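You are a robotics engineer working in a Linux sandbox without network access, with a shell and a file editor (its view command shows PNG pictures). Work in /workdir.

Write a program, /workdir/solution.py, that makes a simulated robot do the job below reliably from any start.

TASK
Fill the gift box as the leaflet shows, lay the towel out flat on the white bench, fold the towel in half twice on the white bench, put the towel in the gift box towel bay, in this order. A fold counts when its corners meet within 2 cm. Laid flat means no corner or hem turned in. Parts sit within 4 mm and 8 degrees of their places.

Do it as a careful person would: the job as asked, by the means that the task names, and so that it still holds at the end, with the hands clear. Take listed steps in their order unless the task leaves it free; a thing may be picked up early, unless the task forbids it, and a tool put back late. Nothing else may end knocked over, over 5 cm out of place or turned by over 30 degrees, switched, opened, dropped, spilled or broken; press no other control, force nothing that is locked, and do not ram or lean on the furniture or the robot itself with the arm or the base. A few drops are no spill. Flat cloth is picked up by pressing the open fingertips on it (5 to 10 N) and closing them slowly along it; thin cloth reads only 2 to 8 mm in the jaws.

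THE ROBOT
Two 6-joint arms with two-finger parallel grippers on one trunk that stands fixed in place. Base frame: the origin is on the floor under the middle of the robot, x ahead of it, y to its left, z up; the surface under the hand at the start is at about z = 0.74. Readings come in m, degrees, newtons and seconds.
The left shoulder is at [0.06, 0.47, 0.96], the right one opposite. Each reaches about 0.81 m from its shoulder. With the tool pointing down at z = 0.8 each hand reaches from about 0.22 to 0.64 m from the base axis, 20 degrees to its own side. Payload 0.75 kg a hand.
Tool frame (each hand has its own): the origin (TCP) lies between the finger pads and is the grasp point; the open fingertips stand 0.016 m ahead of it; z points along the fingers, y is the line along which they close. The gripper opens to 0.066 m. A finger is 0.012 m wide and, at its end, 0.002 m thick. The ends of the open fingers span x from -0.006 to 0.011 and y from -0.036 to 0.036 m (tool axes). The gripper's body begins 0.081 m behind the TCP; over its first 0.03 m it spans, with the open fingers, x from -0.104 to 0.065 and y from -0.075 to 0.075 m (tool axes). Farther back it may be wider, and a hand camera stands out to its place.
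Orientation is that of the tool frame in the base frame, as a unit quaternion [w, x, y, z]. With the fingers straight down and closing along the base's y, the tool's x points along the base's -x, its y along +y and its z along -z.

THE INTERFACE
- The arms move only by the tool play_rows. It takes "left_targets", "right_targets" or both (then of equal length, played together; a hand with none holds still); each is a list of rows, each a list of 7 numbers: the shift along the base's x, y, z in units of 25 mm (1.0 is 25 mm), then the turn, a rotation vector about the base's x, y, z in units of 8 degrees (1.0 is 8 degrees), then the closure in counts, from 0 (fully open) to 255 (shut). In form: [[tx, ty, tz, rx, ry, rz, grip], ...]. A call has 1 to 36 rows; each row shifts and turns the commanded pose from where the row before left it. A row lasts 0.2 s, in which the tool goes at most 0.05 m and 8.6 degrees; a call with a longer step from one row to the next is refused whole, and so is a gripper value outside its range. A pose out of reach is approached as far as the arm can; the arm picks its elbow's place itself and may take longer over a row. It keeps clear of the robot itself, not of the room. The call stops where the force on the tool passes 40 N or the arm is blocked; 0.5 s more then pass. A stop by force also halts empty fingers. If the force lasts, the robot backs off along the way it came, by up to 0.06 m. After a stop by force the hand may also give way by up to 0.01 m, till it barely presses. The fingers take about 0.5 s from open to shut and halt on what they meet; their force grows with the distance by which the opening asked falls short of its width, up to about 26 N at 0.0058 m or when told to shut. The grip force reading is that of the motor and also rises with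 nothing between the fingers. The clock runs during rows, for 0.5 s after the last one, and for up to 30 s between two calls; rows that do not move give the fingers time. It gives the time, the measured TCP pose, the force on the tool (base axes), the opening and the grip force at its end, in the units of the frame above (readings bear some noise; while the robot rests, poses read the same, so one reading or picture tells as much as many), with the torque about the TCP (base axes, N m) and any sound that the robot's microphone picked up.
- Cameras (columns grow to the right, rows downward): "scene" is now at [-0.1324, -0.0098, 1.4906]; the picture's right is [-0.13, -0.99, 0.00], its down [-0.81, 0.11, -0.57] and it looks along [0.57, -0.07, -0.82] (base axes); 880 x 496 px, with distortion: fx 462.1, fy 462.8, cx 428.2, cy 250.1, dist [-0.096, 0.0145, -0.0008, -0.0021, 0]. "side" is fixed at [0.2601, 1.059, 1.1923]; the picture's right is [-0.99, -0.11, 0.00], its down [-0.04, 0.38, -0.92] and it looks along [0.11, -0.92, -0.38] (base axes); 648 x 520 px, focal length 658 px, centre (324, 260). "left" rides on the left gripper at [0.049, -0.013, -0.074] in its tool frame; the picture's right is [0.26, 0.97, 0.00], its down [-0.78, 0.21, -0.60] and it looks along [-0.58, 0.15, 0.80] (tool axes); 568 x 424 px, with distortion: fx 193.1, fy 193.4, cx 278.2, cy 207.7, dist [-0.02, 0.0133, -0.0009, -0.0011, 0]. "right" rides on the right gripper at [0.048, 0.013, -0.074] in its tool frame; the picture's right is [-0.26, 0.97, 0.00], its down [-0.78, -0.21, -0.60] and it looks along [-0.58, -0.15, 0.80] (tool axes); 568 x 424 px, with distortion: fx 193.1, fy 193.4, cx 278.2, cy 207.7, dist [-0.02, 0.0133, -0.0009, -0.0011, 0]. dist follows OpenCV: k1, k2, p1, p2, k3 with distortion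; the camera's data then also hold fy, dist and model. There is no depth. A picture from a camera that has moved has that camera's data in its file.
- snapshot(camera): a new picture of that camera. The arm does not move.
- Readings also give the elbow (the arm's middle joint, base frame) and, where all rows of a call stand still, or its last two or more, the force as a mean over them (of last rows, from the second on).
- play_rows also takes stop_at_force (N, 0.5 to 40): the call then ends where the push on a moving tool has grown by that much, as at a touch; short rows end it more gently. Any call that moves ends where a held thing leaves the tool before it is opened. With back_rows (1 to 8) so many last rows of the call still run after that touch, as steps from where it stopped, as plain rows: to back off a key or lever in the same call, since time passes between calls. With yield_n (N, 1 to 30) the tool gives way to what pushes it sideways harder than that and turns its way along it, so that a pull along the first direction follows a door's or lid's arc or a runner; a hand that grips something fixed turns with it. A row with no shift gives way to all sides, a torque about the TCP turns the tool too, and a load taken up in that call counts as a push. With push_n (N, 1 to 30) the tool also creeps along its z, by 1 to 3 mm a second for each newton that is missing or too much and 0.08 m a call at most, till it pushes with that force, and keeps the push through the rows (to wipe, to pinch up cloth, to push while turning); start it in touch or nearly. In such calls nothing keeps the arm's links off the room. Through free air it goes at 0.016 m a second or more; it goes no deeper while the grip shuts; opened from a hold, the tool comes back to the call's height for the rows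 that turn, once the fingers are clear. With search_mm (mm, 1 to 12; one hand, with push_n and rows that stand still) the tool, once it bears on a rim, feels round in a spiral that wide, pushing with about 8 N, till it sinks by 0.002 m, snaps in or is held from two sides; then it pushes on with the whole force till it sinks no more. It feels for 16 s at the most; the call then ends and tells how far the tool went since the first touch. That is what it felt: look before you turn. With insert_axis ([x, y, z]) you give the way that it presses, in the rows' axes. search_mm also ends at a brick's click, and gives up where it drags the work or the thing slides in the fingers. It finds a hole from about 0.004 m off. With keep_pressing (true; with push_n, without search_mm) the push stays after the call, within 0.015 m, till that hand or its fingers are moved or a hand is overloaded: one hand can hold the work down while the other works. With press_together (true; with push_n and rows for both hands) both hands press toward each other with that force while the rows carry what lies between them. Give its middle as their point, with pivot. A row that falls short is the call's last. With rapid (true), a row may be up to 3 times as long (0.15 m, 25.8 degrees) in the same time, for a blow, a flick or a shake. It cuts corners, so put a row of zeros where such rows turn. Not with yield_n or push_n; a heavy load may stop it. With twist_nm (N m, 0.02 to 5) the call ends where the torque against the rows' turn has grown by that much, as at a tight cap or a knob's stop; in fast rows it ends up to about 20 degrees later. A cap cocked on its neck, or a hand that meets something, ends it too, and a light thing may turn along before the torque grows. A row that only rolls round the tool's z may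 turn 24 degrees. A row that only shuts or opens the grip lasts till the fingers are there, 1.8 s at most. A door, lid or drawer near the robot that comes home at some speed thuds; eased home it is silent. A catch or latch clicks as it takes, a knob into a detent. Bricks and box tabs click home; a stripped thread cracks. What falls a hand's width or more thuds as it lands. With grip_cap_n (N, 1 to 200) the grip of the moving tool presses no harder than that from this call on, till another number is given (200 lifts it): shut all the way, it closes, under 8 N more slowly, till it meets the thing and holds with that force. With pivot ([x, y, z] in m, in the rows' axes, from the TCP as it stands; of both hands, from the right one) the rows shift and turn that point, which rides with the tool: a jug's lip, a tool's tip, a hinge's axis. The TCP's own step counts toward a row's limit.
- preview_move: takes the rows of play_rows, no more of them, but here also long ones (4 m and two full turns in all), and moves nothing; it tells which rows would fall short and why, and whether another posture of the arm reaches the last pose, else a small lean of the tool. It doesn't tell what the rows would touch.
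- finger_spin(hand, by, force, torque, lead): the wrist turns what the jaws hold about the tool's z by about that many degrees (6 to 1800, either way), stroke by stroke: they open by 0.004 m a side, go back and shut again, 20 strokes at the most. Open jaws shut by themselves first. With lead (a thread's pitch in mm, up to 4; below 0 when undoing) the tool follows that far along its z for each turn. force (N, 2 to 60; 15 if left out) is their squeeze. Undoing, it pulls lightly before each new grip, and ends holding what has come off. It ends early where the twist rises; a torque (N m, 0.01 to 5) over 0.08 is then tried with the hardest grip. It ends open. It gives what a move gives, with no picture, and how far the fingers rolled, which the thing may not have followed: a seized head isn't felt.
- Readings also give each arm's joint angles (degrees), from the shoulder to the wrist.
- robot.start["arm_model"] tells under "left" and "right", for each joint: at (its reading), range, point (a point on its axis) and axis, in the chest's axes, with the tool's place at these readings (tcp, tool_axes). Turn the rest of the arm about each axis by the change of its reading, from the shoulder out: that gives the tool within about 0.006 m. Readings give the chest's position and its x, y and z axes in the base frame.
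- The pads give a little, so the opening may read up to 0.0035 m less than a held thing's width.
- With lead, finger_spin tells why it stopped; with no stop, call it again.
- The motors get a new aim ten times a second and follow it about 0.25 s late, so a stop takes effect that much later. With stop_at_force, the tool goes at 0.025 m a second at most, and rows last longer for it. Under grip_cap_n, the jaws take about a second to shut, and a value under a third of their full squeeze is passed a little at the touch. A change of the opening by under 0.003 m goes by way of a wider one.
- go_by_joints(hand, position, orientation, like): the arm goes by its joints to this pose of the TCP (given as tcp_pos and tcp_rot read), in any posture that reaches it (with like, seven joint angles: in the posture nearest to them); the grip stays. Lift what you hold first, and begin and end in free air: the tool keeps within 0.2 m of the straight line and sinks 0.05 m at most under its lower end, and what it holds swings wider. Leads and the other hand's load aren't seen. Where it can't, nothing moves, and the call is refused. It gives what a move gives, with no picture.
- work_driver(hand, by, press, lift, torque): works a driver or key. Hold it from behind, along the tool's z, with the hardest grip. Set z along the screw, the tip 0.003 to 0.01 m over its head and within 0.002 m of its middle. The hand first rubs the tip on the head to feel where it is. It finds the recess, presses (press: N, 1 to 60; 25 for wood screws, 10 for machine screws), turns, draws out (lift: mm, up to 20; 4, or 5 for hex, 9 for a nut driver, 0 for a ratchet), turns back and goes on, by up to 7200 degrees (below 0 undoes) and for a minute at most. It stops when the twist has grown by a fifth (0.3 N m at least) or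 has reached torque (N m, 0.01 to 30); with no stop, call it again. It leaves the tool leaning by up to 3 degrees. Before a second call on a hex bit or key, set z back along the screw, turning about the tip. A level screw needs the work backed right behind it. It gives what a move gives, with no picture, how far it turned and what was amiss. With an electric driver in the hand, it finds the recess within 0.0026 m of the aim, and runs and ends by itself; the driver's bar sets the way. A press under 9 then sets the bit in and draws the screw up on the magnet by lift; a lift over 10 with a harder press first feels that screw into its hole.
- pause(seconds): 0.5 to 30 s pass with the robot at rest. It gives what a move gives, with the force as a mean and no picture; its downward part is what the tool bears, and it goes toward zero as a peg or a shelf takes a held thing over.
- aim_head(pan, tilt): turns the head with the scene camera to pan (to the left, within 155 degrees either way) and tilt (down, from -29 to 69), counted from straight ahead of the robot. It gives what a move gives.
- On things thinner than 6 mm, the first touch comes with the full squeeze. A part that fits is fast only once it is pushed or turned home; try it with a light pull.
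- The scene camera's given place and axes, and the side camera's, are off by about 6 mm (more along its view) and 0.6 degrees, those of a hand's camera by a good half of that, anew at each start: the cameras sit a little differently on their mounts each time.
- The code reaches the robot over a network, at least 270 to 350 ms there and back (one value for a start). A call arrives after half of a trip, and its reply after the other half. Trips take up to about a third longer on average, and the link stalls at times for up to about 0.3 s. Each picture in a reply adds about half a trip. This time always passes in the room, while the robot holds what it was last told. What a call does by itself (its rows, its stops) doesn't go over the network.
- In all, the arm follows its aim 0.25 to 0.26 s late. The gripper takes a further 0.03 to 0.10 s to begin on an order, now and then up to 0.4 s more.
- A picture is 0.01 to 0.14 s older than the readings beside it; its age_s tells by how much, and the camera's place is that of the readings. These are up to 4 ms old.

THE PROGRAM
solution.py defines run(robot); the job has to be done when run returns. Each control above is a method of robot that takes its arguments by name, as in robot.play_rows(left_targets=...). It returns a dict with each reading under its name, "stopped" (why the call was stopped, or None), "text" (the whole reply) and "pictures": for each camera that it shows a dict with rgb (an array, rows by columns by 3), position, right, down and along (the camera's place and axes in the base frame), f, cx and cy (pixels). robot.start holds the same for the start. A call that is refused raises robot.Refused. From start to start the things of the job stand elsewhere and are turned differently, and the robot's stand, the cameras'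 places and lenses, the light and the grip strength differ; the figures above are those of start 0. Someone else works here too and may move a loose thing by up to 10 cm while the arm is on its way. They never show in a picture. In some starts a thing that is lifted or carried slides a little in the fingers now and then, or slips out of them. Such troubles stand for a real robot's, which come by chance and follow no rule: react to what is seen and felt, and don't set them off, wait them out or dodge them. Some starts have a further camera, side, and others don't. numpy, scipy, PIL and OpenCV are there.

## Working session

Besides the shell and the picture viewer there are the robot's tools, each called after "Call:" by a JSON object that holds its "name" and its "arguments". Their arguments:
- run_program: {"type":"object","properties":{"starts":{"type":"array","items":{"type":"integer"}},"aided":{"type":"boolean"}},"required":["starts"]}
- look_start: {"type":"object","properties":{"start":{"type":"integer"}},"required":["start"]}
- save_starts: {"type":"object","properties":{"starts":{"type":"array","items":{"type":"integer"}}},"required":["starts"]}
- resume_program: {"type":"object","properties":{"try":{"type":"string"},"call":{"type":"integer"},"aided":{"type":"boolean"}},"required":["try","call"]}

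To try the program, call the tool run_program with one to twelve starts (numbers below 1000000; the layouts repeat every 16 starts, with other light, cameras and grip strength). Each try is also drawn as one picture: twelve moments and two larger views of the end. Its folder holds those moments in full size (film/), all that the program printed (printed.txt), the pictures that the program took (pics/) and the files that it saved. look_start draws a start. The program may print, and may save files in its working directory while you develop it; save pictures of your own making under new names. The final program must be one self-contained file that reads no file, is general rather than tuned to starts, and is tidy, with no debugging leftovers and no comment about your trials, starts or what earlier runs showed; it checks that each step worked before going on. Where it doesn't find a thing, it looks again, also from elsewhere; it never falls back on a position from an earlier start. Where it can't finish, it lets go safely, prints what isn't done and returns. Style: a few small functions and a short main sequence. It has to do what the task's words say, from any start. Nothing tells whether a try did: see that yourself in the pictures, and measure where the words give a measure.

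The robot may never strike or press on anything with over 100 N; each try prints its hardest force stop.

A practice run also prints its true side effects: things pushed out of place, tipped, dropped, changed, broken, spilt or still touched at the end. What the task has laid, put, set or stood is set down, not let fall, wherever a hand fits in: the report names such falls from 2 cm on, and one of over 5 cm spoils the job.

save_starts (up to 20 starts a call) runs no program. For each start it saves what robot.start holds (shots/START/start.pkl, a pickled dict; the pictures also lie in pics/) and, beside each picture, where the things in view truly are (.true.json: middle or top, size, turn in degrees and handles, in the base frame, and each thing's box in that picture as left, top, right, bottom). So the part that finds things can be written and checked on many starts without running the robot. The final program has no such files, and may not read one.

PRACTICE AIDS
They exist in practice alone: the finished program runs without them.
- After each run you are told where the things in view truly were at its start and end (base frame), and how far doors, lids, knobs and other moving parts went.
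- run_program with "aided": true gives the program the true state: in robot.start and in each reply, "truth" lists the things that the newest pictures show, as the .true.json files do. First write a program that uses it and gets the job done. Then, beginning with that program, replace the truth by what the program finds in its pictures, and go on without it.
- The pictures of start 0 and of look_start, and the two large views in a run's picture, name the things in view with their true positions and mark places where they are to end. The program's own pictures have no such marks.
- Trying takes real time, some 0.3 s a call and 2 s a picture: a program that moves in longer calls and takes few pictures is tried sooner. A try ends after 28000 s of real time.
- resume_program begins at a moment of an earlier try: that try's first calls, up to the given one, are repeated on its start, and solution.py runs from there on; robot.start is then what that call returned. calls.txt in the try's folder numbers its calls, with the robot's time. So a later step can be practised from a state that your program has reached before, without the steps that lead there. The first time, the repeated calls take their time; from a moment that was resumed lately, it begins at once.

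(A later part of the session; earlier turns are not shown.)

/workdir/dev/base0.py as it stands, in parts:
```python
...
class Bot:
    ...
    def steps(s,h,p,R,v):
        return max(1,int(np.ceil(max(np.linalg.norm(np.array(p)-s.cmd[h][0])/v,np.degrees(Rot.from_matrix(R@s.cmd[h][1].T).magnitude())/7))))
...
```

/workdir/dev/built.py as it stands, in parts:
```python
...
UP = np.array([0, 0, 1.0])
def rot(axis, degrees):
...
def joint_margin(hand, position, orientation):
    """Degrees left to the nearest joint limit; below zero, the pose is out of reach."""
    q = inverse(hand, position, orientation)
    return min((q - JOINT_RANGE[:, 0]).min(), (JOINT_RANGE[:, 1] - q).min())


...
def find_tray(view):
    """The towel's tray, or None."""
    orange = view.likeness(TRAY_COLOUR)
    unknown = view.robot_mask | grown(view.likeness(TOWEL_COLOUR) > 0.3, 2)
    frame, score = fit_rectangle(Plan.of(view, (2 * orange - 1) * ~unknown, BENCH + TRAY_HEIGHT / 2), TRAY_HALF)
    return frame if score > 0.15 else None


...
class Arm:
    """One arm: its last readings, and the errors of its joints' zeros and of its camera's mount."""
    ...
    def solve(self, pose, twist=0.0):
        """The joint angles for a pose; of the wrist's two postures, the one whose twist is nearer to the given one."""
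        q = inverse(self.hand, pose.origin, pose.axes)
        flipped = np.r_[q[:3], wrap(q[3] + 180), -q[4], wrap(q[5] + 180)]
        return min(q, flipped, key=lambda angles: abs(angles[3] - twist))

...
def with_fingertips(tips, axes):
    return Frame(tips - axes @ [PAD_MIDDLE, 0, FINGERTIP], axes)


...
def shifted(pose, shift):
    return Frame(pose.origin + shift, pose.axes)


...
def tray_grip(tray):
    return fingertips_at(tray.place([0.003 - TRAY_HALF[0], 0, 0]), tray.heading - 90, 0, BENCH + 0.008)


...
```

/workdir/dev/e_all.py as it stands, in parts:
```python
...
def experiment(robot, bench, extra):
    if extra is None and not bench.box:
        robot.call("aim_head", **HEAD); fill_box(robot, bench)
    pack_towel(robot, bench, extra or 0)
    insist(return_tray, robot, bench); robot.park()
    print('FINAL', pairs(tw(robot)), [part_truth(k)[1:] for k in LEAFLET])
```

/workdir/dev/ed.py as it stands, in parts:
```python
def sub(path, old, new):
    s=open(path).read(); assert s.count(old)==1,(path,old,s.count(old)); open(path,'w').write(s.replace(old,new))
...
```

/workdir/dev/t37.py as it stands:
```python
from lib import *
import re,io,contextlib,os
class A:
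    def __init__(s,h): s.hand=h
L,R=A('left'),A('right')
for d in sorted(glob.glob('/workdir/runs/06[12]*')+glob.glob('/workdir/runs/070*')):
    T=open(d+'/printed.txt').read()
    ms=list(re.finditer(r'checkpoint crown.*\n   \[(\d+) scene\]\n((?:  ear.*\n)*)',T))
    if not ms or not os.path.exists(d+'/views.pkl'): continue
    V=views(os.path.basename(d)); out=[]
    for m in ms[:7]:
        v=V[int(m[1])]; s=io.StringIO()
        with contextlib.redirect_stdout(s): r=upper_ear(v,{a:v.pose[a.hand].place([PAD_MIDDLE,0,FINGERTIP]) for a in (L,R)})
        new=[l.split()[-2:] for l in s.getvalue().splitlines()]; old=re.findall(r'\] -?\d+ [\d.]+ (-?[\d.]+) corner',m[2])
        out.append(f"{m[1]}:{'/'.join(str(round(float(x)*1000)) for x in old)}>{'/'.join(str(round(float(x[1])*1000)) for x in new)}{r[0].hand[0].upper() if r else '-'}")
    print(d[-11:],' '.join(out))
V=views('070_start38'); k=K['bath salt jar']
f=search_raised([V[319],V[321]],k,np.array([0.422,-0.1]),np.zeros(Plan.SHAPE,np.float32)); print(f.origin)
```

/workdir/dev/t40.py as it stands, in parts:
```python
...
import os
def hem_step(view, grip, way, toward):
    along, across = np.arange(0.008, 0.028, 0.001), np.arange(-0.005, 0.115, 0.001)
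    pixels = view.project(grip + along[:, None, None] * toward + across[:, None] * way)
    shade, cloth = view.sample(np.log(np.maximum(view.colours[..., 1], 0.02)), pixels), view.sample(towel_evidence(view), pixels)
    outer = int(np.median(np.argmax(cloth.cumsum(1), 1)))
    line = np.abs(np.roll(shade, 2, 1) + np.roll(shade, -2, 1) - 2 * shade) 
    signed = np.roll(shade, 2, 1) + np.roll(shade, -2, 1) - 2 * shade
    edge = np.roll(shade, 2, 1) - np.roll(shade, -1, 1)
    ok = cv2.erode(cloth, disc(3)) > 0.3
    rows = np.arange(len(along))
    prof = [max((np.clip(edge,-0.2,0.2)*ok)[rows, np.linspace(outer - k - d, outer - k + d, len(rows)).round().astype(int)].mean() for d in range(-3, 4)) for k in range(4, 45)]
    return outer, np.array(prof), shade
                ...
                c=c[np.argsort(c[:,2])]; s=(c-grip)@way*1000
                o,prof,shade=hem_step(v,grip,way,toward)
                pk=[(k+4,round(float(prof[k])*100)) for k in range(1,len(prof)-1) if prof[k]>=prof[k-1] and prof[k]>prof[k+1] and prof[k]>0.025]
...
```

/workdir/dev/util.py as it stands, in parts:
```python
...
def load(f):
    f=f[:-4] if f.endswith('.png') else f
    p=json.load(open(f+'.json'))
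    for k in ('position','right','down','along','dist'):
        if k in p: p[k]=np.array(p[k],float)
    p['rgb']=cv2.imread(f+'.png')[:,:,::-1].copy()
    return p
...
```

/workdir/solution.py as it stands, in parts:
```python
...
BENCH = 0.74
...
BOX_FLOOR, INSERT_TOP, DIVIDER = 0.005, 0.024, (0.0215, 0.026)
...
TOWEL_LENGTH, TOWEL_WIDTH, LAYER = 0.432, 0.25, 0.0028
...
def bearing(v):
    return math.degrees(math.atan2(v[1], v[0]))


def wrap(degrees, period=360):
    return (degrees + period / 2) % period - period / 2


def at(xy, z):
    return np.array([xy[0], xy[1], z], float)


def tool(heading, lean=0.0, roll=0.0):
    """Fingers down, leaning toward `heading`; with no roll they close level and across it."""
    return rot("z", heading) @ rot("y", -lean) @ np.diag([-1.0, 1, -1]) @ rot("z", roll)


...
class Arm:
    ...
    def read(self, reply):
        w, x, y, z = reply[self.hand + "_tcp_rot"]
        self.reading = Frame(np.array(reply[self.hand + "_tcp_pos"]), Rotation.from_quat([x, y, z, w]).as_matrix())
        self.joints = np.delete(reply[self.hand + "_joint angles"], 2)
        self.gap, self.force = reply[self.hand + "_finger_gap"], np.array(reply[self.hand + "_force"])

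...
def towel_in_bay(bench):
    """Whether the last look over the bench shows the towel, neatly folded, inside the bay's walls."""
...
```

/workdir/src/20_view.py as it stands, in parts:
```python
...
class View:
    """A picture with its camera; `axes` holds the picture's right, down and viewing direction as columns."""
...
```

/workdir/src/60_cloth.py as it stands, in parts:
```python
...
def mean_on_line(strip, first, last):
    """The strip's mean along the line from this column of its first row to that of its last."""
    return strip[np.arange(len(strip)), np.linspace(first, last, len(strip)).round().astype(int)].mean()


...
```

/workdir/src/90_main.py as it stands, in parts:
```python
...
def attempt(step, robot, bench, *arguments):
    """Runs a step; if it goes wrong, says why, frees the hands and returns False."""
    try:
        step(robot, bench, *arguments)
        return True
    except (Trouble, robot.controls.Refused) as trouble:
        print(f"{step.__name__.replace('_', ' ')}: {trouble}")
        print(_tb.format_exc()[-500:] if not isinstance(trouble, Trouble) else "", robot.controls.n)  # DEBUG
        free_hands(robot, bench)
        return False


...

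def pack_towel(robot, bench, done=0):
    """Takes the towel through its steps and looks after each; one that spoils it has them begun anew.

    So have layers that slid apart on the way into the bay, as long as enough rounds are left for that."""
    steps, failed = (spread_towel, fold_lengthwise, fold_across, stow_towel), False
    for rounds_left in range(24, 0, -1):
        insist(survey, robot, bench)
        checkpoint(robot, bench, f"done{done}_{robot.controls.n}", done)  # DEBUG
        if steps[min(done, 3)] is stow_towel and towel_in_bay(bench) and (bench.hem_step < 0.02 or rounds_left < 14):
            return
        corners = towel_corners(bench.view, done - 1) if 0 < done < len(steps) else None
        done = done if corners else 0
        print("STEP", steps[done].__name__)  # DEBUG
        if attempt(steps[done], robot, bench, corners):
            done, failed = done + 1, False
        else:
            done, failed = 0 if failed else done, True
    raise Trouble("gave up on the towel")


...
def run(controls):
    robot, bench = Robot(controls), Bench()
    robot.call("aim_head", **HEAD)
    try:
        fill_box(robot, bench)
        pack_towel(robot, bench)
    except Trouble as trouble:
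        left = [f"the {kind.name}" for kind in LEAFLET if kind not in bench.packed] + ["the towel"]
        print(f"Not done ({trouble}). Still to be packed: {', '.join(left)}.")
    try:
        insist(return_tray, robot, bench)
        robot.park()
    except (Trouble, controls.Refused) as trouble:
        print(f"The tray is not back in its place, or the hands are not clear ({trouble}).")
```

```bash
cd /workdir && PYTHONPATH=dev python3 - <<'E'
from ed import *
p='src/90_main.py'
sub(p,'''        if steps[min(done, 3)] is stow_towel and towel_in_bay(bench) and (bench.hem_step < 0.02 or rounds_left < 14):
            return
''','''        if done >= steps.index(stow_towel) and towel_in_bay(bench):
            if bench.hem_step < 0.02 or rounds_left < 14:
                return
            print("The towel's layers have slid apart in the bay.")
            done = 0
''')
sub(p,'''    """Takes the towel through its steps and looks after each; one that spoils it has them begun anew.

    So have layers that slid apart on the way into the bay, as long as enough rounds are left for that."""''','''    """Takes the towel through its steps and looks after each; one that spoils it has them begun anew.

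    Layers that have slid apart in the bay are a reason for that only while enough rounds are left."""''')
sub(p,'''        print("STEP", steps[done].__name__)  # DEBUG
''','''        print("Next:", steps[done].__name__.replace("_", " "))
''')
sub(p,'''        return True
    except (Trouble, robot.controls.Refused) as trouble:''','''        return True
    except (Trouble, ValueError, robot.controls.Refused) as trouble:''')
sub(p,'def pack_towel(robot, bench, done=0):','def pack_towel(robot, bench):')
sub(p,'steps, failed = (spread_towel, fold_lengthwise, fold_across, stow_towel), False','steps, done, failed = (spread_towel, fold_lengthwise, fold_across, stow_towel), 0, False')
sub('src/60_cloth.py','''    return strip[np.arange(len(strip)), np.linspace(first, last, len(strip)).round().astype(int)].mean()
''','''    columns = np.clip(np.linspace(first, last, len(strip)).round().astype(int), 0, strip.shape[1] - 1)
    return strip[np.arange(len(strip)), columns].mean()
''')
sub('dev/e_all.py','pack_towel(robot, bench, extra or 0)','pack_towel(robot, bench)')
s=open('dev/t40.py').read()
i,j=s.index('def hem_step'),s.index('ims=[]')
s=s[:i]+s[j:]
i=s.index("                o,prof,shade")
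s=s[:i]+"""                gs=90*np.sign(wrap(bearing(-P.axes[:,0])-bearing(-way))); al=-tool(bearing(-way)+gs)[:,0]
                print(r,n,'true',(s.max()-s).round(), round(1000*hem_step(v,at(tips-0.04*way,BENCH+BOX_FLOOR+6*LAYER),way,al)), round(float(al@toward),2))
"""
open('dev/t41.py','w').write(s)
E
cd dev; python3 t41.py; python3 t37.py 2>&1 | tail -8; cd ..; python3 build.py final; sed -n '/^def hem_step/,$p' solution.py;  awk 'length>125 {print NR": "$0}' solution.py
```

```text
065_start18 392 true [ 0.  0.  3. 18.] 19 1.0
066_start18 396 true [ 6.  0. 30.  9.] 13 1.0
067_start18 392 true [ 6.  0.  5. 20.] 20 1.0
068_start18 392 true [ 8.  0.  5. 22.] 21 1.0
069_start18 394 true [ 4.  0.  2. 17.] 16 1.0
070_start34 546 true [ 9.  6.  0. 16.] 16 1.0
071_start32 410 true [ 7.  0. 11. 30.] 28 1.0
071_start39 465 true [ 9.  0.  2. 18.] 18 1.0
071_start40 438 true [15.  0.  2. 21.] 15 1.0
071_start40 444 true [15.  0.  2. 21.] 0 1.0
071_start41 502 true [14.  0.  7. 14.] 14 1.0
062_start30 434:-3/47>-8/97- 488:-11/39>-1/98R
062_start31 356:100/-1>100/4L 526:94/-27>100/1L
070_start33 344:1/100>0/100- 348:-2/99>4/99- 352:1/100>5/97- 397:1/100>3/100- 401:2/100>1/100- 405:-1/100>0/100- 450:-1/99>1/100-
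070_start34 320:-3/1>100/39L 324:-10/6>0/43R 328:-11/19>0/51R 388:-19/16>-3/28R 392:-12/85>-1/98R 463:-1/56>2/98R
070_start35 539:-3/53>-8/56R 593:-1/-1>40/0- 662:100/-2>100/1L
070_start42 302:-2/88>0/71- 306:0/98>3/91- 310:2/3>7/89- 364:15/98>47/99R 458:-9/1>0/88- 514:-8/74>-2/86R
  raised 0.7365326808049129
[ 0.413 -0.097  0.74 ]
def hem_step(view, start, way, along):
    """How far the top layer's hem lies short of the outermost one, on a strip that runs from `start` this way."""
    line = start + np.arange(0, 0.12, 0.001)[:, None] * way
    pixels = view.project(line + np.arange(0.008, 0.028, 0.001)[:, None, None] * along)
    shade, cloth = view.sample(view.shade, pixels), view.sample(towel_evidence(view), pixels)
    drop = np.clip(np.roll(shade, 2, 1) - np.roll(shade, -1, 1), -0.2, 0.2) * (cv2.erode(cloth, disc(3)) > 0.3)
    outermost = np.median(np.argmax(cloth.cumsum(1), 1))
    steps = [step for step in range(45) for slant in range(-3, 4)
             if mean_on_line(drop, outermost - step - slant, outermost - step + slant) > 0.12]
    return 0.001 * max(steps, default=1) - 0.001


def stow_towel(robot, bench, corners):
    """With the right hand, takes the folded towel by its open end and trails it into the bay."""
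    arm, inset = robot.right, STACK_INSET
    far_left, far_right, near_right, _ = (corner.origin for corner in corners)
    corner = corner_frame(far_right, near_right - far_right, far_left - far_right, 4)
    corner = take_hems(robot, {arm: corner}, inset, 4)[arm]
    inward, heading = corner.axes[:, 1], bearing(-arm.pose.axes[:, 0])
    grip_side = 90 * np.sign(wrap(heading - bearing(inward)))
    corner_side = -np.sign(corner.axes[:, 0] @ arm.pose.axes[:, 0])
    robot.move({arm: [reaching(arm, fingertips(arm) + ahead * inward + height * UP, tool(bearing(inward) + grip_side))
                      for ahead, height in ((0.02, 0.09), (0.03, 0.29))]}, speed=0.1)
    check_hold([arm], 4)
    way, poses = way_into_bay(arm, bench, corner_side * (TOWEL_WIDTH / 4 + 0.018 - inset), grip_side)
    robot.move({arm: poses[:1]}, speed=0.1, settle=3)
    check_hold([arm], 4)
    robot.move({arm: poses[1:]}, speed=0.07, settle=1)
    check_hold([arm], 4)
    slip_out(robot, {arm: way})
    view, along = robot.look(arm.hand), corner_side * tool(bearing(-way) + grip_side)[:, 0]
    bench.hem_step = hem_step(view, at(fingertips(arm) - 0.04 * way, BENCH + BOX_FLOOR + 6 * LAYER), way, along)


def towel_in_bay(bench):
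    """Whether the last look over the bench shows the towel, neatly folded, inside the bay's walls."""
    view, (a, b) = bench.view, BOX_HALF
    rim = [(-a, -b), (DIVIDER[1], -b), (DIVIDER[1], b), (-a, b)]
    walls = [bench.box.place([(*end, z) for end in ends for z in (0.02, BOX_HEIGHT)])
             for ends in zip(rim, np.roll(rim, 1, 0))]
    hidden = view.covered_by(*walls, *bench.hulls()) & (view.likeness(TOWEL_COLOUR) < 0.5)
    corners = towel_corners(view, 2, BOX_FLOOR, hidden)
    return bool(corners) and all(np.all(np.abs(bench.box.local(corner.origin) - BAY_MIDDLE)[:2] < (0.103, b + 0.012))
                                 for corner in corners)


# ---------------------------------------------------------------- the job

def lower_towel(robot, bench):
    """Puts the towel down with the hand that holds it highest; the other hand lets go and gets out of the way."""
    arm = max(robot.arms.values(), key=lambda arm: (holds_cloth(arm), arm.closure == 255, fingertips(arm)[2]))
    if arm.closure == 255 and fingertips(arm)[2] > BENCH + 0.05:
        robot.grip([robot.other(arm)], FULL_GAP)
        robot.park(robot.other(arm))
        put_down(robot, bench, arm)


def free_hands(robot, bench):
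    """Sets down whatever the hands hold, and opens them."""
    try:
        (set_part_aside if bench.hold else lower_towel)(robot, bench)
    except (Trouble, robot.controls.Refused) as trouble:
        print("While freeing the hands:", trouble)
    if bench.hold:
        bench.lost, bench.hold = bench.hold.arm.pose.origin, None
    for arm in robot.arms.values():
        if arm.closure == 255:
            robot.grip([arm], min(arm.gap + 0.02, FULL_GAP))


def attempt(step, robot, bench, *arguments):
    """Runs a step; if it goes wrong, says why, frees the hands and returns False."""
    try:
        step(robot, bench, *arguments)
        return True
    except (Trouble, ValueError, robot.controls.Refused) as trouble:
        print(f"{step.__name__.replace('_', ' ')}: {trouble}")
        free_hands(robot, bench)
        return False


def insist(step, robot, bench, *arguments, tries=5):
    """Runs a step till it works, with a new look over the bench after each failure."""
    for _ in range(tries):
        if attempt(step, robot, bench, *arguments):
            return
        attempt(survey, robot, bench)
    raise Trouble(f"gave up on the step '{step.__name__.replace('_', ' ')}'")


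def fill_box(robot, bench):
    """Packs the parts step by step; within a step the far pockets first, as the hand reaches over the near ones."""
    insist(calibrate, robot, bench)
    for kind in sorted(LEAFLET, key=lambda kind: (kind.step, -length(bench.pocket(kind).origin - shoulder("right")))):
        insist(pack_part, robot, bench, kind)


def pack_towel(robot, bench):
    """Takes the towel through its steps and looks after each; one that spoils it has them begun anew.

    Layers that have slid apart in the bay are a reason for that only while enough rounds are left."""
    steps, done, failed = (spread_towel, fold_lengthwise, fold_across, stow_towel), 0, False
    for rounds_left in range(24, 0, -1):
        insist(survey, robot, bench)
        if done >= steps.index(stow_towel) and towel_in_bay(bench):
            if bench.hem_step < 0.02 or rounds_left < 14:
                return
            print("The towel's layers have slid apart in the bay.")
            done = 0
        corners = towel_corners(bench.view, done - 1) if 0 < done < len(steps) else None
        done = done if corners else 0
        print("Next:", steps[done].__name__.replace("_", " "))
        if attempt(steps[done], robot, bench, corners):
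            done, failed = done + 1, False
        else:
            done, failed = 0 if failed else done, True
    raise Trouble("gave up on the towel")


def return_tray(robot, bench):
    if bench.tray_home:
        slide_tray(robot, bench, bench.tray_home, 0.02)


def run(controls):
    robot, bench = Robot(controls), Bench()
    robot.call("aim_head", **HEAD)
    try:
        fill_box(robot, bench)
        pack_towel(robot, bench)
    except Trouble as trouble:
        left = [f"the {kind.name}" for kind in LEAFLET if kind not in bench.packed] + ["the towel"]
        print(f"Not done ({trouble}). Still to be packed: {', '.join(left)}.")
    try:
        insist(return_tray, robot, bench)
        robot.park()
    except (Trouble, controls.Refused) as trouble:
        print(f"The tray is not back in its place, or the hands are not clear ({trouble}).")
```

Call:
{"name": "run_program", "arguments": {"starts": [59,61,62,63,49,54], "aided": false}}

```text
start 59: the program ran to its end; ended at 953 s after 457 calls; force stops 0; side effects: none; picture: runs/072_start59/film.png
truly, at the start (base frame, m): gift box middle [0.469, -0.52, 0.758], turned 176.0 degrees; shampoo bottle middle [0.486, 0.108, 0.781], turned -59.0 degrees; body wash bottle middle [0.562, -0.175, 0.781], turned 9.0 degrees; lotion bottle middle [0.299, -0.174, 0.781], turned -179.0 degrees; bath oil bottle middle [0.278, 0.043, 0.781], turned 151.0 degrees; bath salt jar middle [0.377, -0.109, 0.766], turned -11.0 degrees; hand cream jar middle [0.32, -0.039, 0.763], turned -8.0 degrees; candle tin middle [0.488, -0.165, 0.761], turned -176.0 degrees; towel middle [0.407, 0.231, 0.772], its own corners [[0.308, 0.241, 0.747], [0.399, 0.288, 0.747], [0.549, 0.172, 0.753],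 [0.428, 0.287, 0.763]], 23% lying open; white bench top [0.54, -0.13, 0.74], turned -90.0 degrees; gift box towel bay top [0.538, -0.525, 0.744], turned 176.0 degrees; towel tray middle [0.411, 0.288, 0.751], turned -85.0 degrees
truly, at the end (base frame, m): gift box middle [0.468, -0.52, 0.758], turned 176.0 degrees; shampoo bottle middle [0.333, -0.603, 0.785], turned -113.0 degrees; body wash bottle middle [0.336, -0.54, 0.785], turned -65.0 degrees; lotion bottle middle [0.34, -0.479, 0.785], turned 87.0 degrees; bath oil bottle middle [0.344, -0.417, 0.785], turned 87.0 degrees; bath salt jar middle [0.4, -0.6, 0.77], turned -87.0 degrees; hand cream jar middle [0.405, -0.516, 0.767], turned -71.0 degrees; candle tin middle [0.413, -0.43, 0.765], turned 161.0 degrees; towel middle [0.546, -0.521, 0.757], its own corners [[0.604, -0.615, 0.77], [0.604, -0.633, 0.752], [0.604, -0.631, 0.747], [0.599, -0.616, 0.747]], 26% lying open; white bench top [0.54, -0.13, 0.74], turned -90.0 degrees; gift box towel bay top [0.538, -0.524, 0.744], turned 176.0 degrees; grey lead middle [0.335, -0.955, 0.743]; grey plug middle [0.473, -0.909, 0.746], turned -90.0 degrees
Next: spread towel
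spread towel: the fingers keep missing the towel's hem
Next: spread towel
Next: fold lengthwise
Next: fold across
Next: stow towel

start 61: the program ran to its end; ended at 892 s after 425 calls; force stops 0; side effects: none; picture: runs/072_start61/film.png
truly, at the start (base frame, m): gift box middle [0.491, -0.386, 0.758], turned -161.0 degrees; shampoo bottle middle [0.375, -0.043, 0.781], turned -165.0 degrees; body wash bottle middle [0.398, 0.143, 0.781], turned 106.0 degrees; lotion bottle middle [0.285, 0.003, 0.781], turned 41.0 degrees; bath oil bottle middle [0.493, 0.068, 0.781], turned 70.0 degrees; bath salt jar middle [0.5, -0.019, 0.766], turned -146.0 degrees; hand cream jar middle [0.399, -0.107, 0.763], turned -63.0 degrees; candle tin middle [0.298, 0.095, 0.761], turned 108.0 degrees; towel middle [0.457, 0.33, 0.77], its own corners [[0.359, 0.34, 0.747], [0.448, 0.388, 0.747], [0.595, 0.273, 0.747], [0.471, 0.392, 0.766]], 23% lying open; white bench top [0.59, -0.03, 0.74], turned -90.0 degrees; gift box towel bay top [0.557, -0.363, 0.744], turned -161.0 degrees; towel tray middle [0.482, 0.356, 0.751], turned -86.0 degrees
truly, at the end (base frame, m): gift box middle [0.488, -0.386, 0.758], turned -161.0 degrees; shampoo bottle middle [0.396, -0.515, 0.785], turned 135.0 degrees; body wash bottle middle [0.376, -0.455, 0.785], turned 27.0 degrees; lotion bottle middle [0.355, -0.399, 0.785], turned -39.0 degrees; bath oil bottle middle [0.335, -0.339, 0.785], turned 31.0 degrees; bath salt jar middle [0.458, -0.487, 0.77], turned 163.0 degrees; hand cream jar middle [0.428, -0.405, 0.767], turned -103.0 degrees; candle tin middle [0.401, -0.326, 0.765], turned 87.0 degrees; towel middle [0.556, -0.372, 0.756], its own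 corners [[0.648, -0.45, 0.747], [0.648, -0.459, 0.752], [0.652, -0.441, 0.759], [0.649, -0.437, 0.772]], 27% lying open; white bench top [0.59, -0.03, 0.74], turned -90.0 degrees; gift box towel bay top [0.554, -0.363, 0.744], turned -161.0 degrees; grey lead middle [0.384, -0.855, 0.743]; grey plug middle [0.522, -0.809, 0.746], turned -90.0 degrees; towel tray middle [0.488, 0.351, 0.751], turned -87.0 degrees
Next: spread towel
Next: spread towel
Next: fold lengthwise
Next: fold across
Next: stow towel

start 62: the program ran to its end; ended at 1008 s after 486 calls; force stops 1, the hardest at 40 N; side effects: gift tray was pushed out of place; picture: runs/072_start62/film.png
truly, at the start (base frame, m): gift box middle [0.531, -0.286, 0.758], turned -18.0 degrees; shampoo bottle middle [0.46, 0.252, 0.781], turned 139.0 degrees; body wash bottle middle [0.512, 0.173, 0.781], turned 85.0 degrees; lotion bottle middle [0.522, 0.225, 0.781], turned -102.0 degrees; bath oil bottle middle [0.34, -0.057, 0.781], turned -89.0 degrees; bath salt jar middle [0.448, -0.004, 0.766], turned 85.0 degrees; hand cream jar middle [0.661, 0.121, 0.763], turned -97.0 degrees; candle tin middle [0.575, 0.044, 0.761], turned -2.0 degrees; towel middle [0.509, 0.432, 0.772], its own corners [[0.408, 0.442, 0.747], [0.498, 0.489, 0.747], [0.637, 0.375, 0.754], [0.53, 0.492, 0.761]], 22% lying open; white bench top [0.64, 0.07, 0.74], turned -90.0 degrees; gift box towel bay top [0.465, -0.264, 0.744], turned -18.0 degrees; towel tray middle [0.502, 0.478, 0.751], turned -96.0 degrees
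truly, at the end (base frame, m): gift box middle [0.532, -0.286, 0.758], turned -18.0 degrees; shampoo bottle middle [0.685, -0.238, 0.785], turned 70.0 degrees; body wash bottle middle [0.666, -0.297, 0.785], turned 47.0 degrees; lotion bottle middle [0.647, -0.355, 0.785], turned -178.0 degrees; bath oil bottle middle [0.626, -0.416, 0.785], turned -127.0 degrees; bath salt jar middle [0.617, -0.223, 0.77], turned 56.0 degrees; hand cream jar middle [0.591, -0.305, 0.767], turned -163.0 degrees; candle tin middle [0.564, -0.385, 0.765], turned -131.0 degrees; towel middle [0.454, -0.278, 0.756], its own corners [[0.489, -0.394, 0.747], [0.476, -0.401, 0.751], [0.48, -0.398, 0.758], [0.489, -0.387, 0.77]], 27% lying open; white bench top [0.64, 0.07, 0.74], turned -90.0 degrees; gift box towel bay top [0.465, -0.264, 0.744], turned -18.0 degrees; grey lead middle [0.434, -0.755, 0.743]; grey plug middle [0.573, -0.709, 0.746], turned -90.0 degrees
Next: spread towel
Next: fold lengthwise
Next: fold across
Next: stow towel
return tray: a pose is out of the left arm's reach
return tray: a pose is out of the left arm's reach
return tray: a pose is out of the left arm's reach
return tray: a pose is out of the left arm's reach
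return tray: a pose is out of the left arm's reach
The tray is not back in its place, or the hands are not clear (gave up on the step 'return tray').

start 63: the program ran to its end; ended at 1023 s after 561 calls; force stops 0; side effects: none; picture: runs/072_start63/film.png
truly, at the start (base frame, m): gift box middle [0.534, -0.25, 0.758], turned -174.0 degrees; shampoo bottle middle [0.442, -0.035, 0.781], turned -96.0 degrees; body wash bottle middle [0.367, 0.15, 0.781], turned 53.0 degrees; lotion bottle middle [0.384, 0.313, 0.781], turned 81.0 degrees; bath oil bottle middle [0.65, 0.134, 0.781], turned -140.0 degrees; bath salt jar middle [0.515, 0.25, 0.766], turned -63.0 degrees; hand cream jar middle [0.571, -0.049, 0.763], turned 137.0 degrees; candle tin middle [0.536, 0.033, 0.761], turned -44.0 degrees; towel middle [0.508, 0.431, 0.774], its own corners [[0.396, 0.506, 0.747], [0.499, 0.485, 0.748], [0.646, 0.379, 0.75], [0.53, 0.494, 0.754]], 23% lying open; white bench top [0.64, 0.07, 0.74], turned -90.0 degrees; gift box towel bay top [0.604, -0.243, 0.744], turned -174.0 degrees
truly, at the end (base frame, m): gift box middle [0.529, -0.253, 0.758], turned -174.0 degrees; shampoo bottle middle [0.408, -0.359, 0.785], turned -104.0 degrees; body wash bottle middle [0.403, -0.295, 0.785], turned -22.0 degrees; lotion bottle middle [0.396, -0.235, 0.785], turned 6.0 degrees; bath oil bottle middle [0.39, -0.173, 0.785], turned 175.0 degrees; bath salt jar middle [0.475, -0.344, 0.77], turned -179.0 degrees; hand cream jar middle [0.466, -0.26, 0.767], turned 102.0 degrees; candle tin middle [0.459, -0.175, 0.765], turned 81.0 degrees; towel middle [0.596, -0.247, 0.757], its own corners [[0.671, -0.347, 0.749], [0.662, -0.336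, 0.747], [0.671, -0.331, 0.764], [0.673, -0.348, 0.756]], 26% lying open; white bench top [0.64, 0.07, 0.74], turned -90.0 degrees; gift box towel bay top [0.598, -0.246, 0.744], turned -174.0 degrees; grey lead middle [0.434, -0.755, 0.743]; grey plug middle [0.573, -0.709, 0.746], turned -90.0 degrees; grey plug middle [0.573, -0.801, 0.746], turned -90.0 degrees; towel tray middle [0.569, 0.48, 0.751], turned -76.0 degrees
pack part: the bath salt jar is not where it was seen
Next: spread towel
Next: fold lengthwise
Next: fold across
Next: stow towel

start 49: the program ran to its end; ended at 871 s after 442 calls; force stops 0; side effects: none; picture: runs/072_start49/film.png
truly, at the start (base frame, m): gift box middle [0.439, -0.372, 0.758], turned -90.0 degrees; shampoo bottle middle [0.595, -0.143, 0.781], turned -50.0 degrees; body wash bottle middle [0.373, 0.066, 0.781], turned -98.0 degrees; lotion bottle middle [0.504, -0.09, 0.781], turned -44.0 degrees; bath oil bottle middle [0.464, 0.046, 0.781], turned 156.0 degrees; bath salt jar middle [0.423, -0.047, 0.766], turned 45.0 degrees; hand cream jar middle [0.316, -0.051, 0.763], turned -136.0 degrees; candle tin middle [0.438, 0.121, 0.761], turned 162.0 degrees; towel middle [0.47, 0.262, 0.765], its own corners [[0.365, 0.278, 0.743], [0.453, 0.3, 0.747], [0.618, 0.201, 0.743], [0.413, 0.191, 0.743]], 32% lying open; white bench top [0.59, -0.08, 0.74], turned -90.0 degrees; gift box towel bay top [0.439, -0.302, 0.744], turned -90.0 degrees; towel tray middle [0.537, 0.355, 0.751], turned -102.0 degrees
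truly, at the end (base frame, m): gift box middle [0.438, -0.373, 0.758], turned -90.0 degrees; shampoo bottle middle [0.53, -0.502, 0.785], turned -80.0 degrees; body wash bottle middle [0.47, -0.503, 0.785], turned -158.0 degrees; lotion bottle middle [0.406, -0.504, 0.785], turned -94.0 degrees; bath oil bottle middle [0.346, -0.504, 0.785], turned 56.0 degrees; bath salt jar middle [0.522, -0.435, 0.77], turned 55.0 degrees; hand cream jar middle [0.438, -0.434, 0.767], turned -126.0 degrees; candle tin middle [0.352, -0.434, 0.765], turned -155.0 degrees; towel middle [0.432, -0.3, 0.757], its own corners [[0.525, -0.235, 0.772], [0.54, -0.234, 0.754], [0.537, -0.233, 0.749], [0.526, -0.244, 0.747]], 26% lying open; white bench top [0.59, -0.08, 0.74], turned -90.0 degrees; gift box towel bay top [0.438, -0.303, 0.744], turned -90.0 degrees; grey lead middle [0.384, -0.905, 0.743]; grey plug middle [0.522, -0.859, 0.746], turned -90.0 degrees
pack part: the candle tin is not where it was seen
pack part: the candle tin did not get down to the bench
Next: spread towel
Next: fold lengthwise
Next: fold across
Next: stow towel

start 54: the program ran to its end; ended at 990 s after 530 calls; force stops 0; side effects: gift tray was pushed out of place; picture: runs/072_start54/film.png
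truly, at the start (base frame, m): gift box middle [0.504, -0.318, 0.758], turned 106.0 degrees; shampoo bottle middle [0.327, 0.215, 0.781], turned -93.0 degrees; body wash bottle middle [0.587, 0.164, 0.781], turned -130.0 degrees; lotion bottle middle [0.305, 0.132, 0.781], turned 115.0 degrees; bath oil bottle middle [0.594, -0.044, 0.781], turned -25.0 degrees; bath salt jar middle [0.458, -0.049, 0.766], turned 4.0 degrees; hand cream jar middle [0.386, 0.008, 0.763], turned 24.0 degrees; candle tin middle [0.443, 0.239, 0.761], turned 111.0 degrees; towel middle [0.457, 0.479, 0.772], its own corners [[0.358, 0.49, 0.747], [0.449, 0.538, 0.747], [0.586, 0.417, 0.747], [0.474, 0.535, 0.769]], 23% lying open; white bench top [0.59, 0.12, 0.74], turned -90.0 degrees; gift box towel bay top [0.523, -0.386, 0.744], turned 106.0 degrees; towel tray middle [0.479, 0.483, 0.751], turned -96.0 degrees
truly, at the end (base frame, m): gift box middle [0.5, -0.322, 0.758], turned 106.0 degrees; shampoo bottle middle [0.375, -0.223, 0.785], turned -137.0 degrees; body wash bottle middle [0.436, -0.206, 0.785], turned 175.0 degrees; lotion bottle middle [0.493, -0.189, 0.785], turned 79.0 degrees; bath oil bottle middle [0.555, -0.171, 0.785], turned -29.0 degrees; bath salt jar middle [0.401, -0.285, 0.77], turned 21.0 degrees; hand cream jar middle [0.483, -0.263, 0.767], turned 54.0 degrees; candle tin middle [0.565, -0.24, 0.765], turned 111.0 degrees; towel middle [0.524, -0.391, 0.755], its own corners [[0.588, -0.299, 0.747], [0.594, -0.288, 0.752], [0.593, -0.285, 0.757], [0.582, -0.295, 0.772]], 27% lying open; white bench top [0.59, 0.12, 0.74], turned -90.0 degrees; gift box towel bay top [0.519, -0.389, 0.744], turned 106.0 degrees; grey lead middle [0.384, -0.705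, 0.743]; grey plug middle [0.523, -0.659, 0.746], turned -90.0 degrees; grey plug middle [0.523, -0.751, 0.746], turned -90.0 degrees; green plug middle [0.525, -0.813, 0.746], turned -90.0 degrees
Next: spread towel
Next: fold lengthwise
Next: fold across
Next: stow towel
return tray: a pose is out of the left arm's reach
return tray: a pose is out of the left arm's reach
return tray: a pose is out of the left arm's reach
return tray: a pose is out of the left arm's reach
return tray: a pose is out of the left arm's reach
The tray is not back in its place, or the hands are not clear (gave up on the step 'return tray').
```

```bash
cd /workdir; for r in 62 54; do tail -22 runs/072_start$r/calls.txt | cut -c1-200; ls runs/072_start$r/pics | tail -24 | grep png | tr '\n' ' '; done; head -c 900 runs/072_start62/pics/$(ls runs/072_start62/pics | grep json | tail -1)
```

```text
465 943.0 s play_rows
466 943.5 s snapshot
467 950.3 s play_rows
468 950.7 s snapshot
469 956.5 s play_rows
470 956.8 s snapshot
471 963.0 s play_rows
472 963.4 s snapshot
473 969.2 s play_rows
474 969.5 s snapshot
475 975.8 s play_rows
476 976.1 s snapshot
477 981.9 s play_rows
478 982.3 s snapshot
479 988.5 s play_rows
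480 988.9 s snapshot
481 994.7 s play_rows
482 995.1 s snapshot
483 1001.4 s play_rows
484 1001.7 s snapshot
485 1007.6 s play_rows
486 1008.0 s snapshot
510_right.png 512_scene.png 514_left.png 516_scene.png 518_left.png 520_scene.png 522_left.png 524_scene.png 526_left.png 528_scene.png 530_left.png 532_scene.png 509 926.5 s play_rows
510 926.8 s snapshot
511 933.7 s play_rows
512 934.0 s snapshot
513 939.7 s play_rows
514 940.0 s snapshot
515 945.9 s play_rows
516 946.2 s snapshot
517 951.9 s play_rows
518 952.2 s snapshot
519 958.2 s play_rows
520 958.6 s snapshot
521 964.4 s play_rows
522 964.8 s snapshot
523 970.9 s play_rows
524 971.2 s snapshot
525 977.0 s play_rows
526 977.4 s snapshot
527 983.5 s play_rows
528 983.9 s snapshot
529 989.6 s play_rows
530 989.9 s snapshot
555_right.png 558_scene.png 560_left.png 562_scene.png 564_left.png 566_scene.png 568_left.png 570_scene.png 572_left.png 574_scene.png 576_left.png 578_scene.png {"position": [-0.1225, 0.0001, 1.5032], "right": [0.0013, -1.0, 0.0], "down": [-0.7205, -0.001, -0.6935], "along": [0.6935, 0.0009, -0.7205], "f": 459.1, "cx": 428.2, "cy": 250.1, "fy": 459.8, "dist": [-0.096, 0.0145, -0.0008, -0.0021, 0], "model": "radial", "age_s": 0.04}
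```

View /workdir/runs/072_start62/film.png

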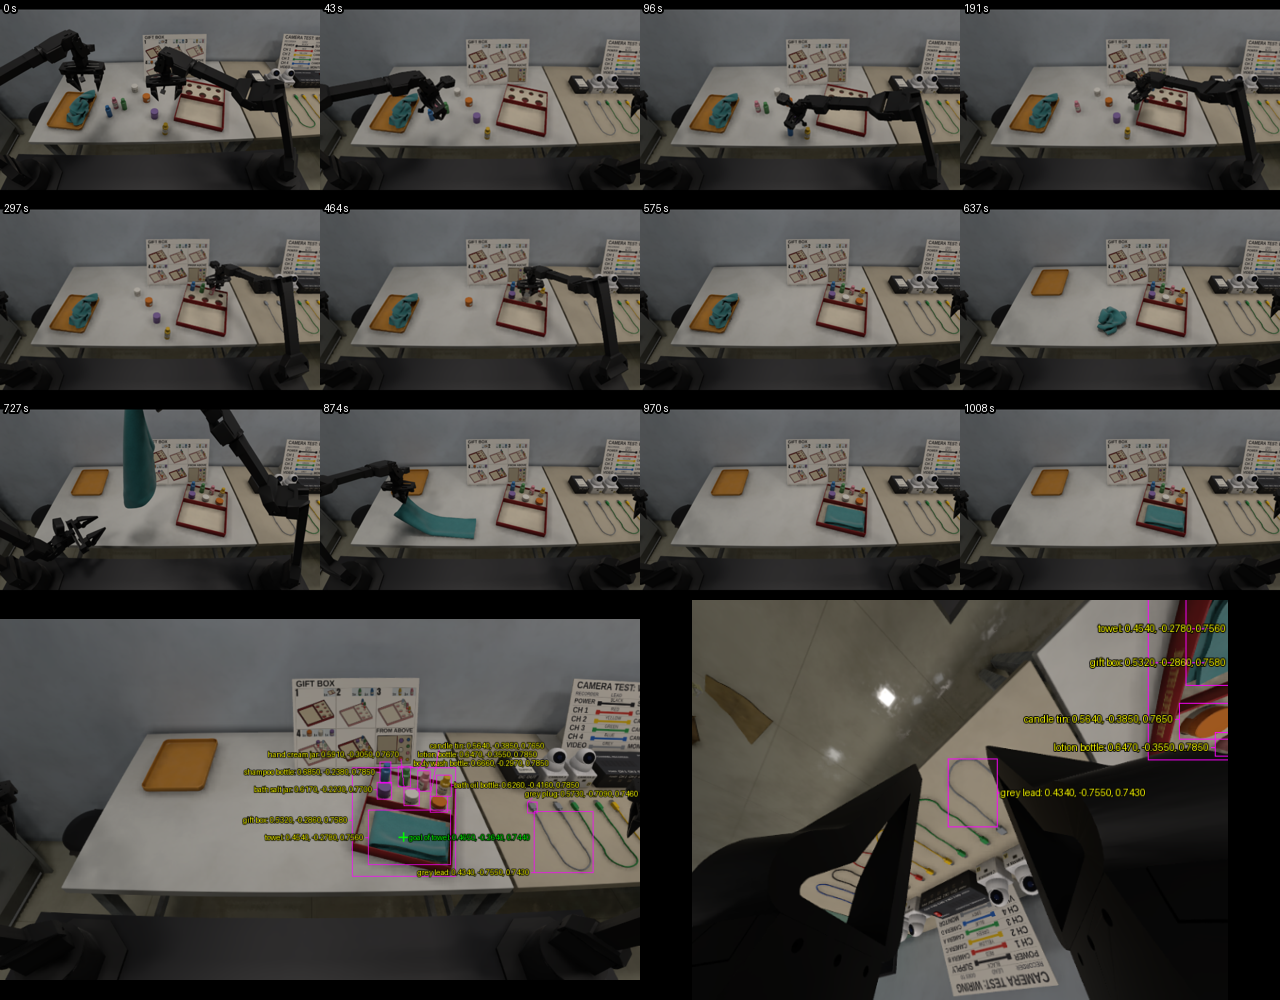

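```bash
cd /workdir/dev && cat > t42.py <<'E'
from lib import *
arm=Arm.__new__(Arm); arm.hand='left'
for r in (62,54,59,61,63,49):
    fs=sorted(glob.glob(f'/workdir/runs/072_start{r}/pics/*scene.png'))
    ls=sorted(glob.glob(f'/workdir/runs/072_start{r}/pics/*left.png'))
    for f in (fs[-2], ls[-1]):
        v=load(f); v=v if isinstance(v,View) else View(v); t=find_tray(v)
        if t is None: print(r,f[-13:],None); continue
        g=tray_grip(t); print(r,f[-13:],t.origin,round(t.heading),g.origin,[round(joint_margin('left',g.origin+z*UP,g.axes),1) for z in (0,0.03)],arm.solve(g).round(), arm.solve(shifted(g,0.03*UP)).round())
for x in np.arange(0.6,0.72,0.01):
    print(round(x,2),[[round(joint_margin('left',p.origin,p.axes),1) for z in (0.008,0.038) for p in [with_fingertips(np.array([x,0.47,BENCH+z]),rot('y',-lean)@tool(-90))]] for lean in (0,6,12)])
E
python3 t42.py
```

```text
62 528_scene.png [0.791 0.466 0.74 ] 0 [0.659 0.463 0.764] [np.float64(-2.4), np.float64(-0.2)] [  1.  70.  28.  -0.  82. -89.] [  1.  68.  27.  -0.  85. -89.]
62 /530_left.png [0.801 0.471 0.74 ] 6 [0.67  0.454 0.764] [np.float64(-10.7), np.float64(-7.9)] [  1.  78.  12.  -0.  90. -83.] [  1.  75.  12.  -0.  93. -83.]
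54 574_scene.png [0.806 0.476 0.74 ] 0 [0.674 0.473 0.764] [np.float64(-10.7), np.float64(-7.9)] [ -0.  78.  12.  -0.  90. -90.] [ -0.  75.  12.  -0.  93. -90.]
54 /576_left.png [0.806 0.476 0.74 ] 4 [0.675 0.464 0.764] [np.float64(-10.7), np.float64(-7.9)] [  1.  78.  12.  -0.  90. -85.] [  1.  75.  12.  -0.  93. -85.]
59 493_scene.png [0.756 0.341 0.74 ] 0 [0.624 0.338 0.764] [np.float64(6.0), np.float64(8.7)] [ 13.  61.  45.  -0.  73. -77.] [ 13.  59.  45.  -0.  77. -77.]
59 /495_left.png [0.751 0.371 0.74 ] 4 [0.62  0.359 0.764] [np.float64(8.7), np.float64(11.4)] [ 11.  59.  51.  -0.  71. -75.] [ 11.  56.  50.  -0.  74. -75.]
61 461_scene.png [0.796 0.441 0.74 ] -2 [0.664 0.443 0.764] [np.float64(-7.4), np.float64(-6.7)] [  3.  75.  18.  -0.  87. -89.] [  3.  74.  14.  -0.  92. -89.]
61 /463_left.png [0.786 0.451 0.74 ] 8 [0.656 0.43  0.764] [np.float64(-1.2), np.float64(1.1)] [  4.  69.  31.  -0.  81. -78.] [  4.  66.  30.  -0.  84. -78.]
63 599_scene.png [0.766 0.471 0.74 ] 0 [0.634 0.468 0.764] [np.float64(7.6), np.float64(10.3)] [  0.  60.  49.  -0.  72. -90.] [  0.  57.  48.  -0.  75. -90.]
63 /601_left.png [0.786 0.496 0.74 ] 6 [0.655 0.479 0.764] [np.float64(-0.2), np.float64(2.2)] [ -1.  68.  33.  -0.  80. -85.] [ -1.  65.  32.  -0.  83. -85.]
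49 478_scene.png [0.786 0.401 0.74 ] 0 [0.654 0.398 0.764] [np.float64(-2.0), np.float64(0.3)] [  7.  69.  29.  -0.  81. -83.] [  7.  67.  28.  -0.  85. -83.]
49 /480_left.png [0.786 0.416 0.74 ] 4 [0.655 0.404 0.764] [np.float64(-1.9), np.float64(0.4)] [  6.  69.  29.  -0.  81. -80.] [  6.  67.  28.  -0.  85. -80.]
0.6 [[np.float64(15.9), np.float64(18.9)], [np.float64(20.1), np.float64(23.3)], [np.float64(23.5), np.float64(26.9)]]
0.61 [[np.float64(13.8), np.float64(16.7)], [np.float64(18.3), np.float64(21.4)], [np.float64(21.9), np.float64(25.1)]]
0.62 [[np.float64(11.4), np.float64(14.3)], [np.float64(16.3), np.float64(19.3)], [np.float64(20.2), np.float64(23.3)]]
0.63 [[np.float64(8.8), np.float64(11.6)], [np.float64(14.2), np.float64(17.1)], [np.float64(18.3), np.float64(21.5)]]
0.64 [[np.float64(5.9), np.float64(8.5)], [np.float64(11.9), np.float64(14.8)], [np.float64(16.4), np.float64(19.5)]]
0.65 [[np.float64(2.2), np.float64(4.7)], [np.float64(9.4), np.float64(12.2)], [np.float64(14.4), np.float64(17.3)]]
0.66 [[np.float64(-2.9), np.float64(-0.7)], [np.float64(6.6), np.float64(9.2)], [np.float64(12.1), np.float64(15.0)]]
0.67 [[np.float64(-10.7), np.float64(-7.9)], [np.float64(3.1), np.float64(5.7)], [np.float64(9.7), np.float64(12.5)]]
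0.68 [[np.float64(-10.7), np.float64(-7.9)], [np.float64(-1.4), np.float64(1.0)], [np.float64(6.9), np.float64(9.7)]]
0.69 [[np.float64(-10.7), np.float64(-8.0)], [np.float64(-10.8), np.float64(-8.0)], [np.float64(3.7), np.float64(6.3)]]
0.7 [[np.float64(-10.7), np.float64(-8.0)], [np.float64(-10.8), np.float64(-8.0)], [np.float64(-0.5), np.float64(2.0)]]
0.71 [[np.float64(-10.7), np.float64(-8.1)], [np.float64(-10.8), np.float64(-8.1)], [np.float64(-8.3), np.float64(-7.2)]]
```

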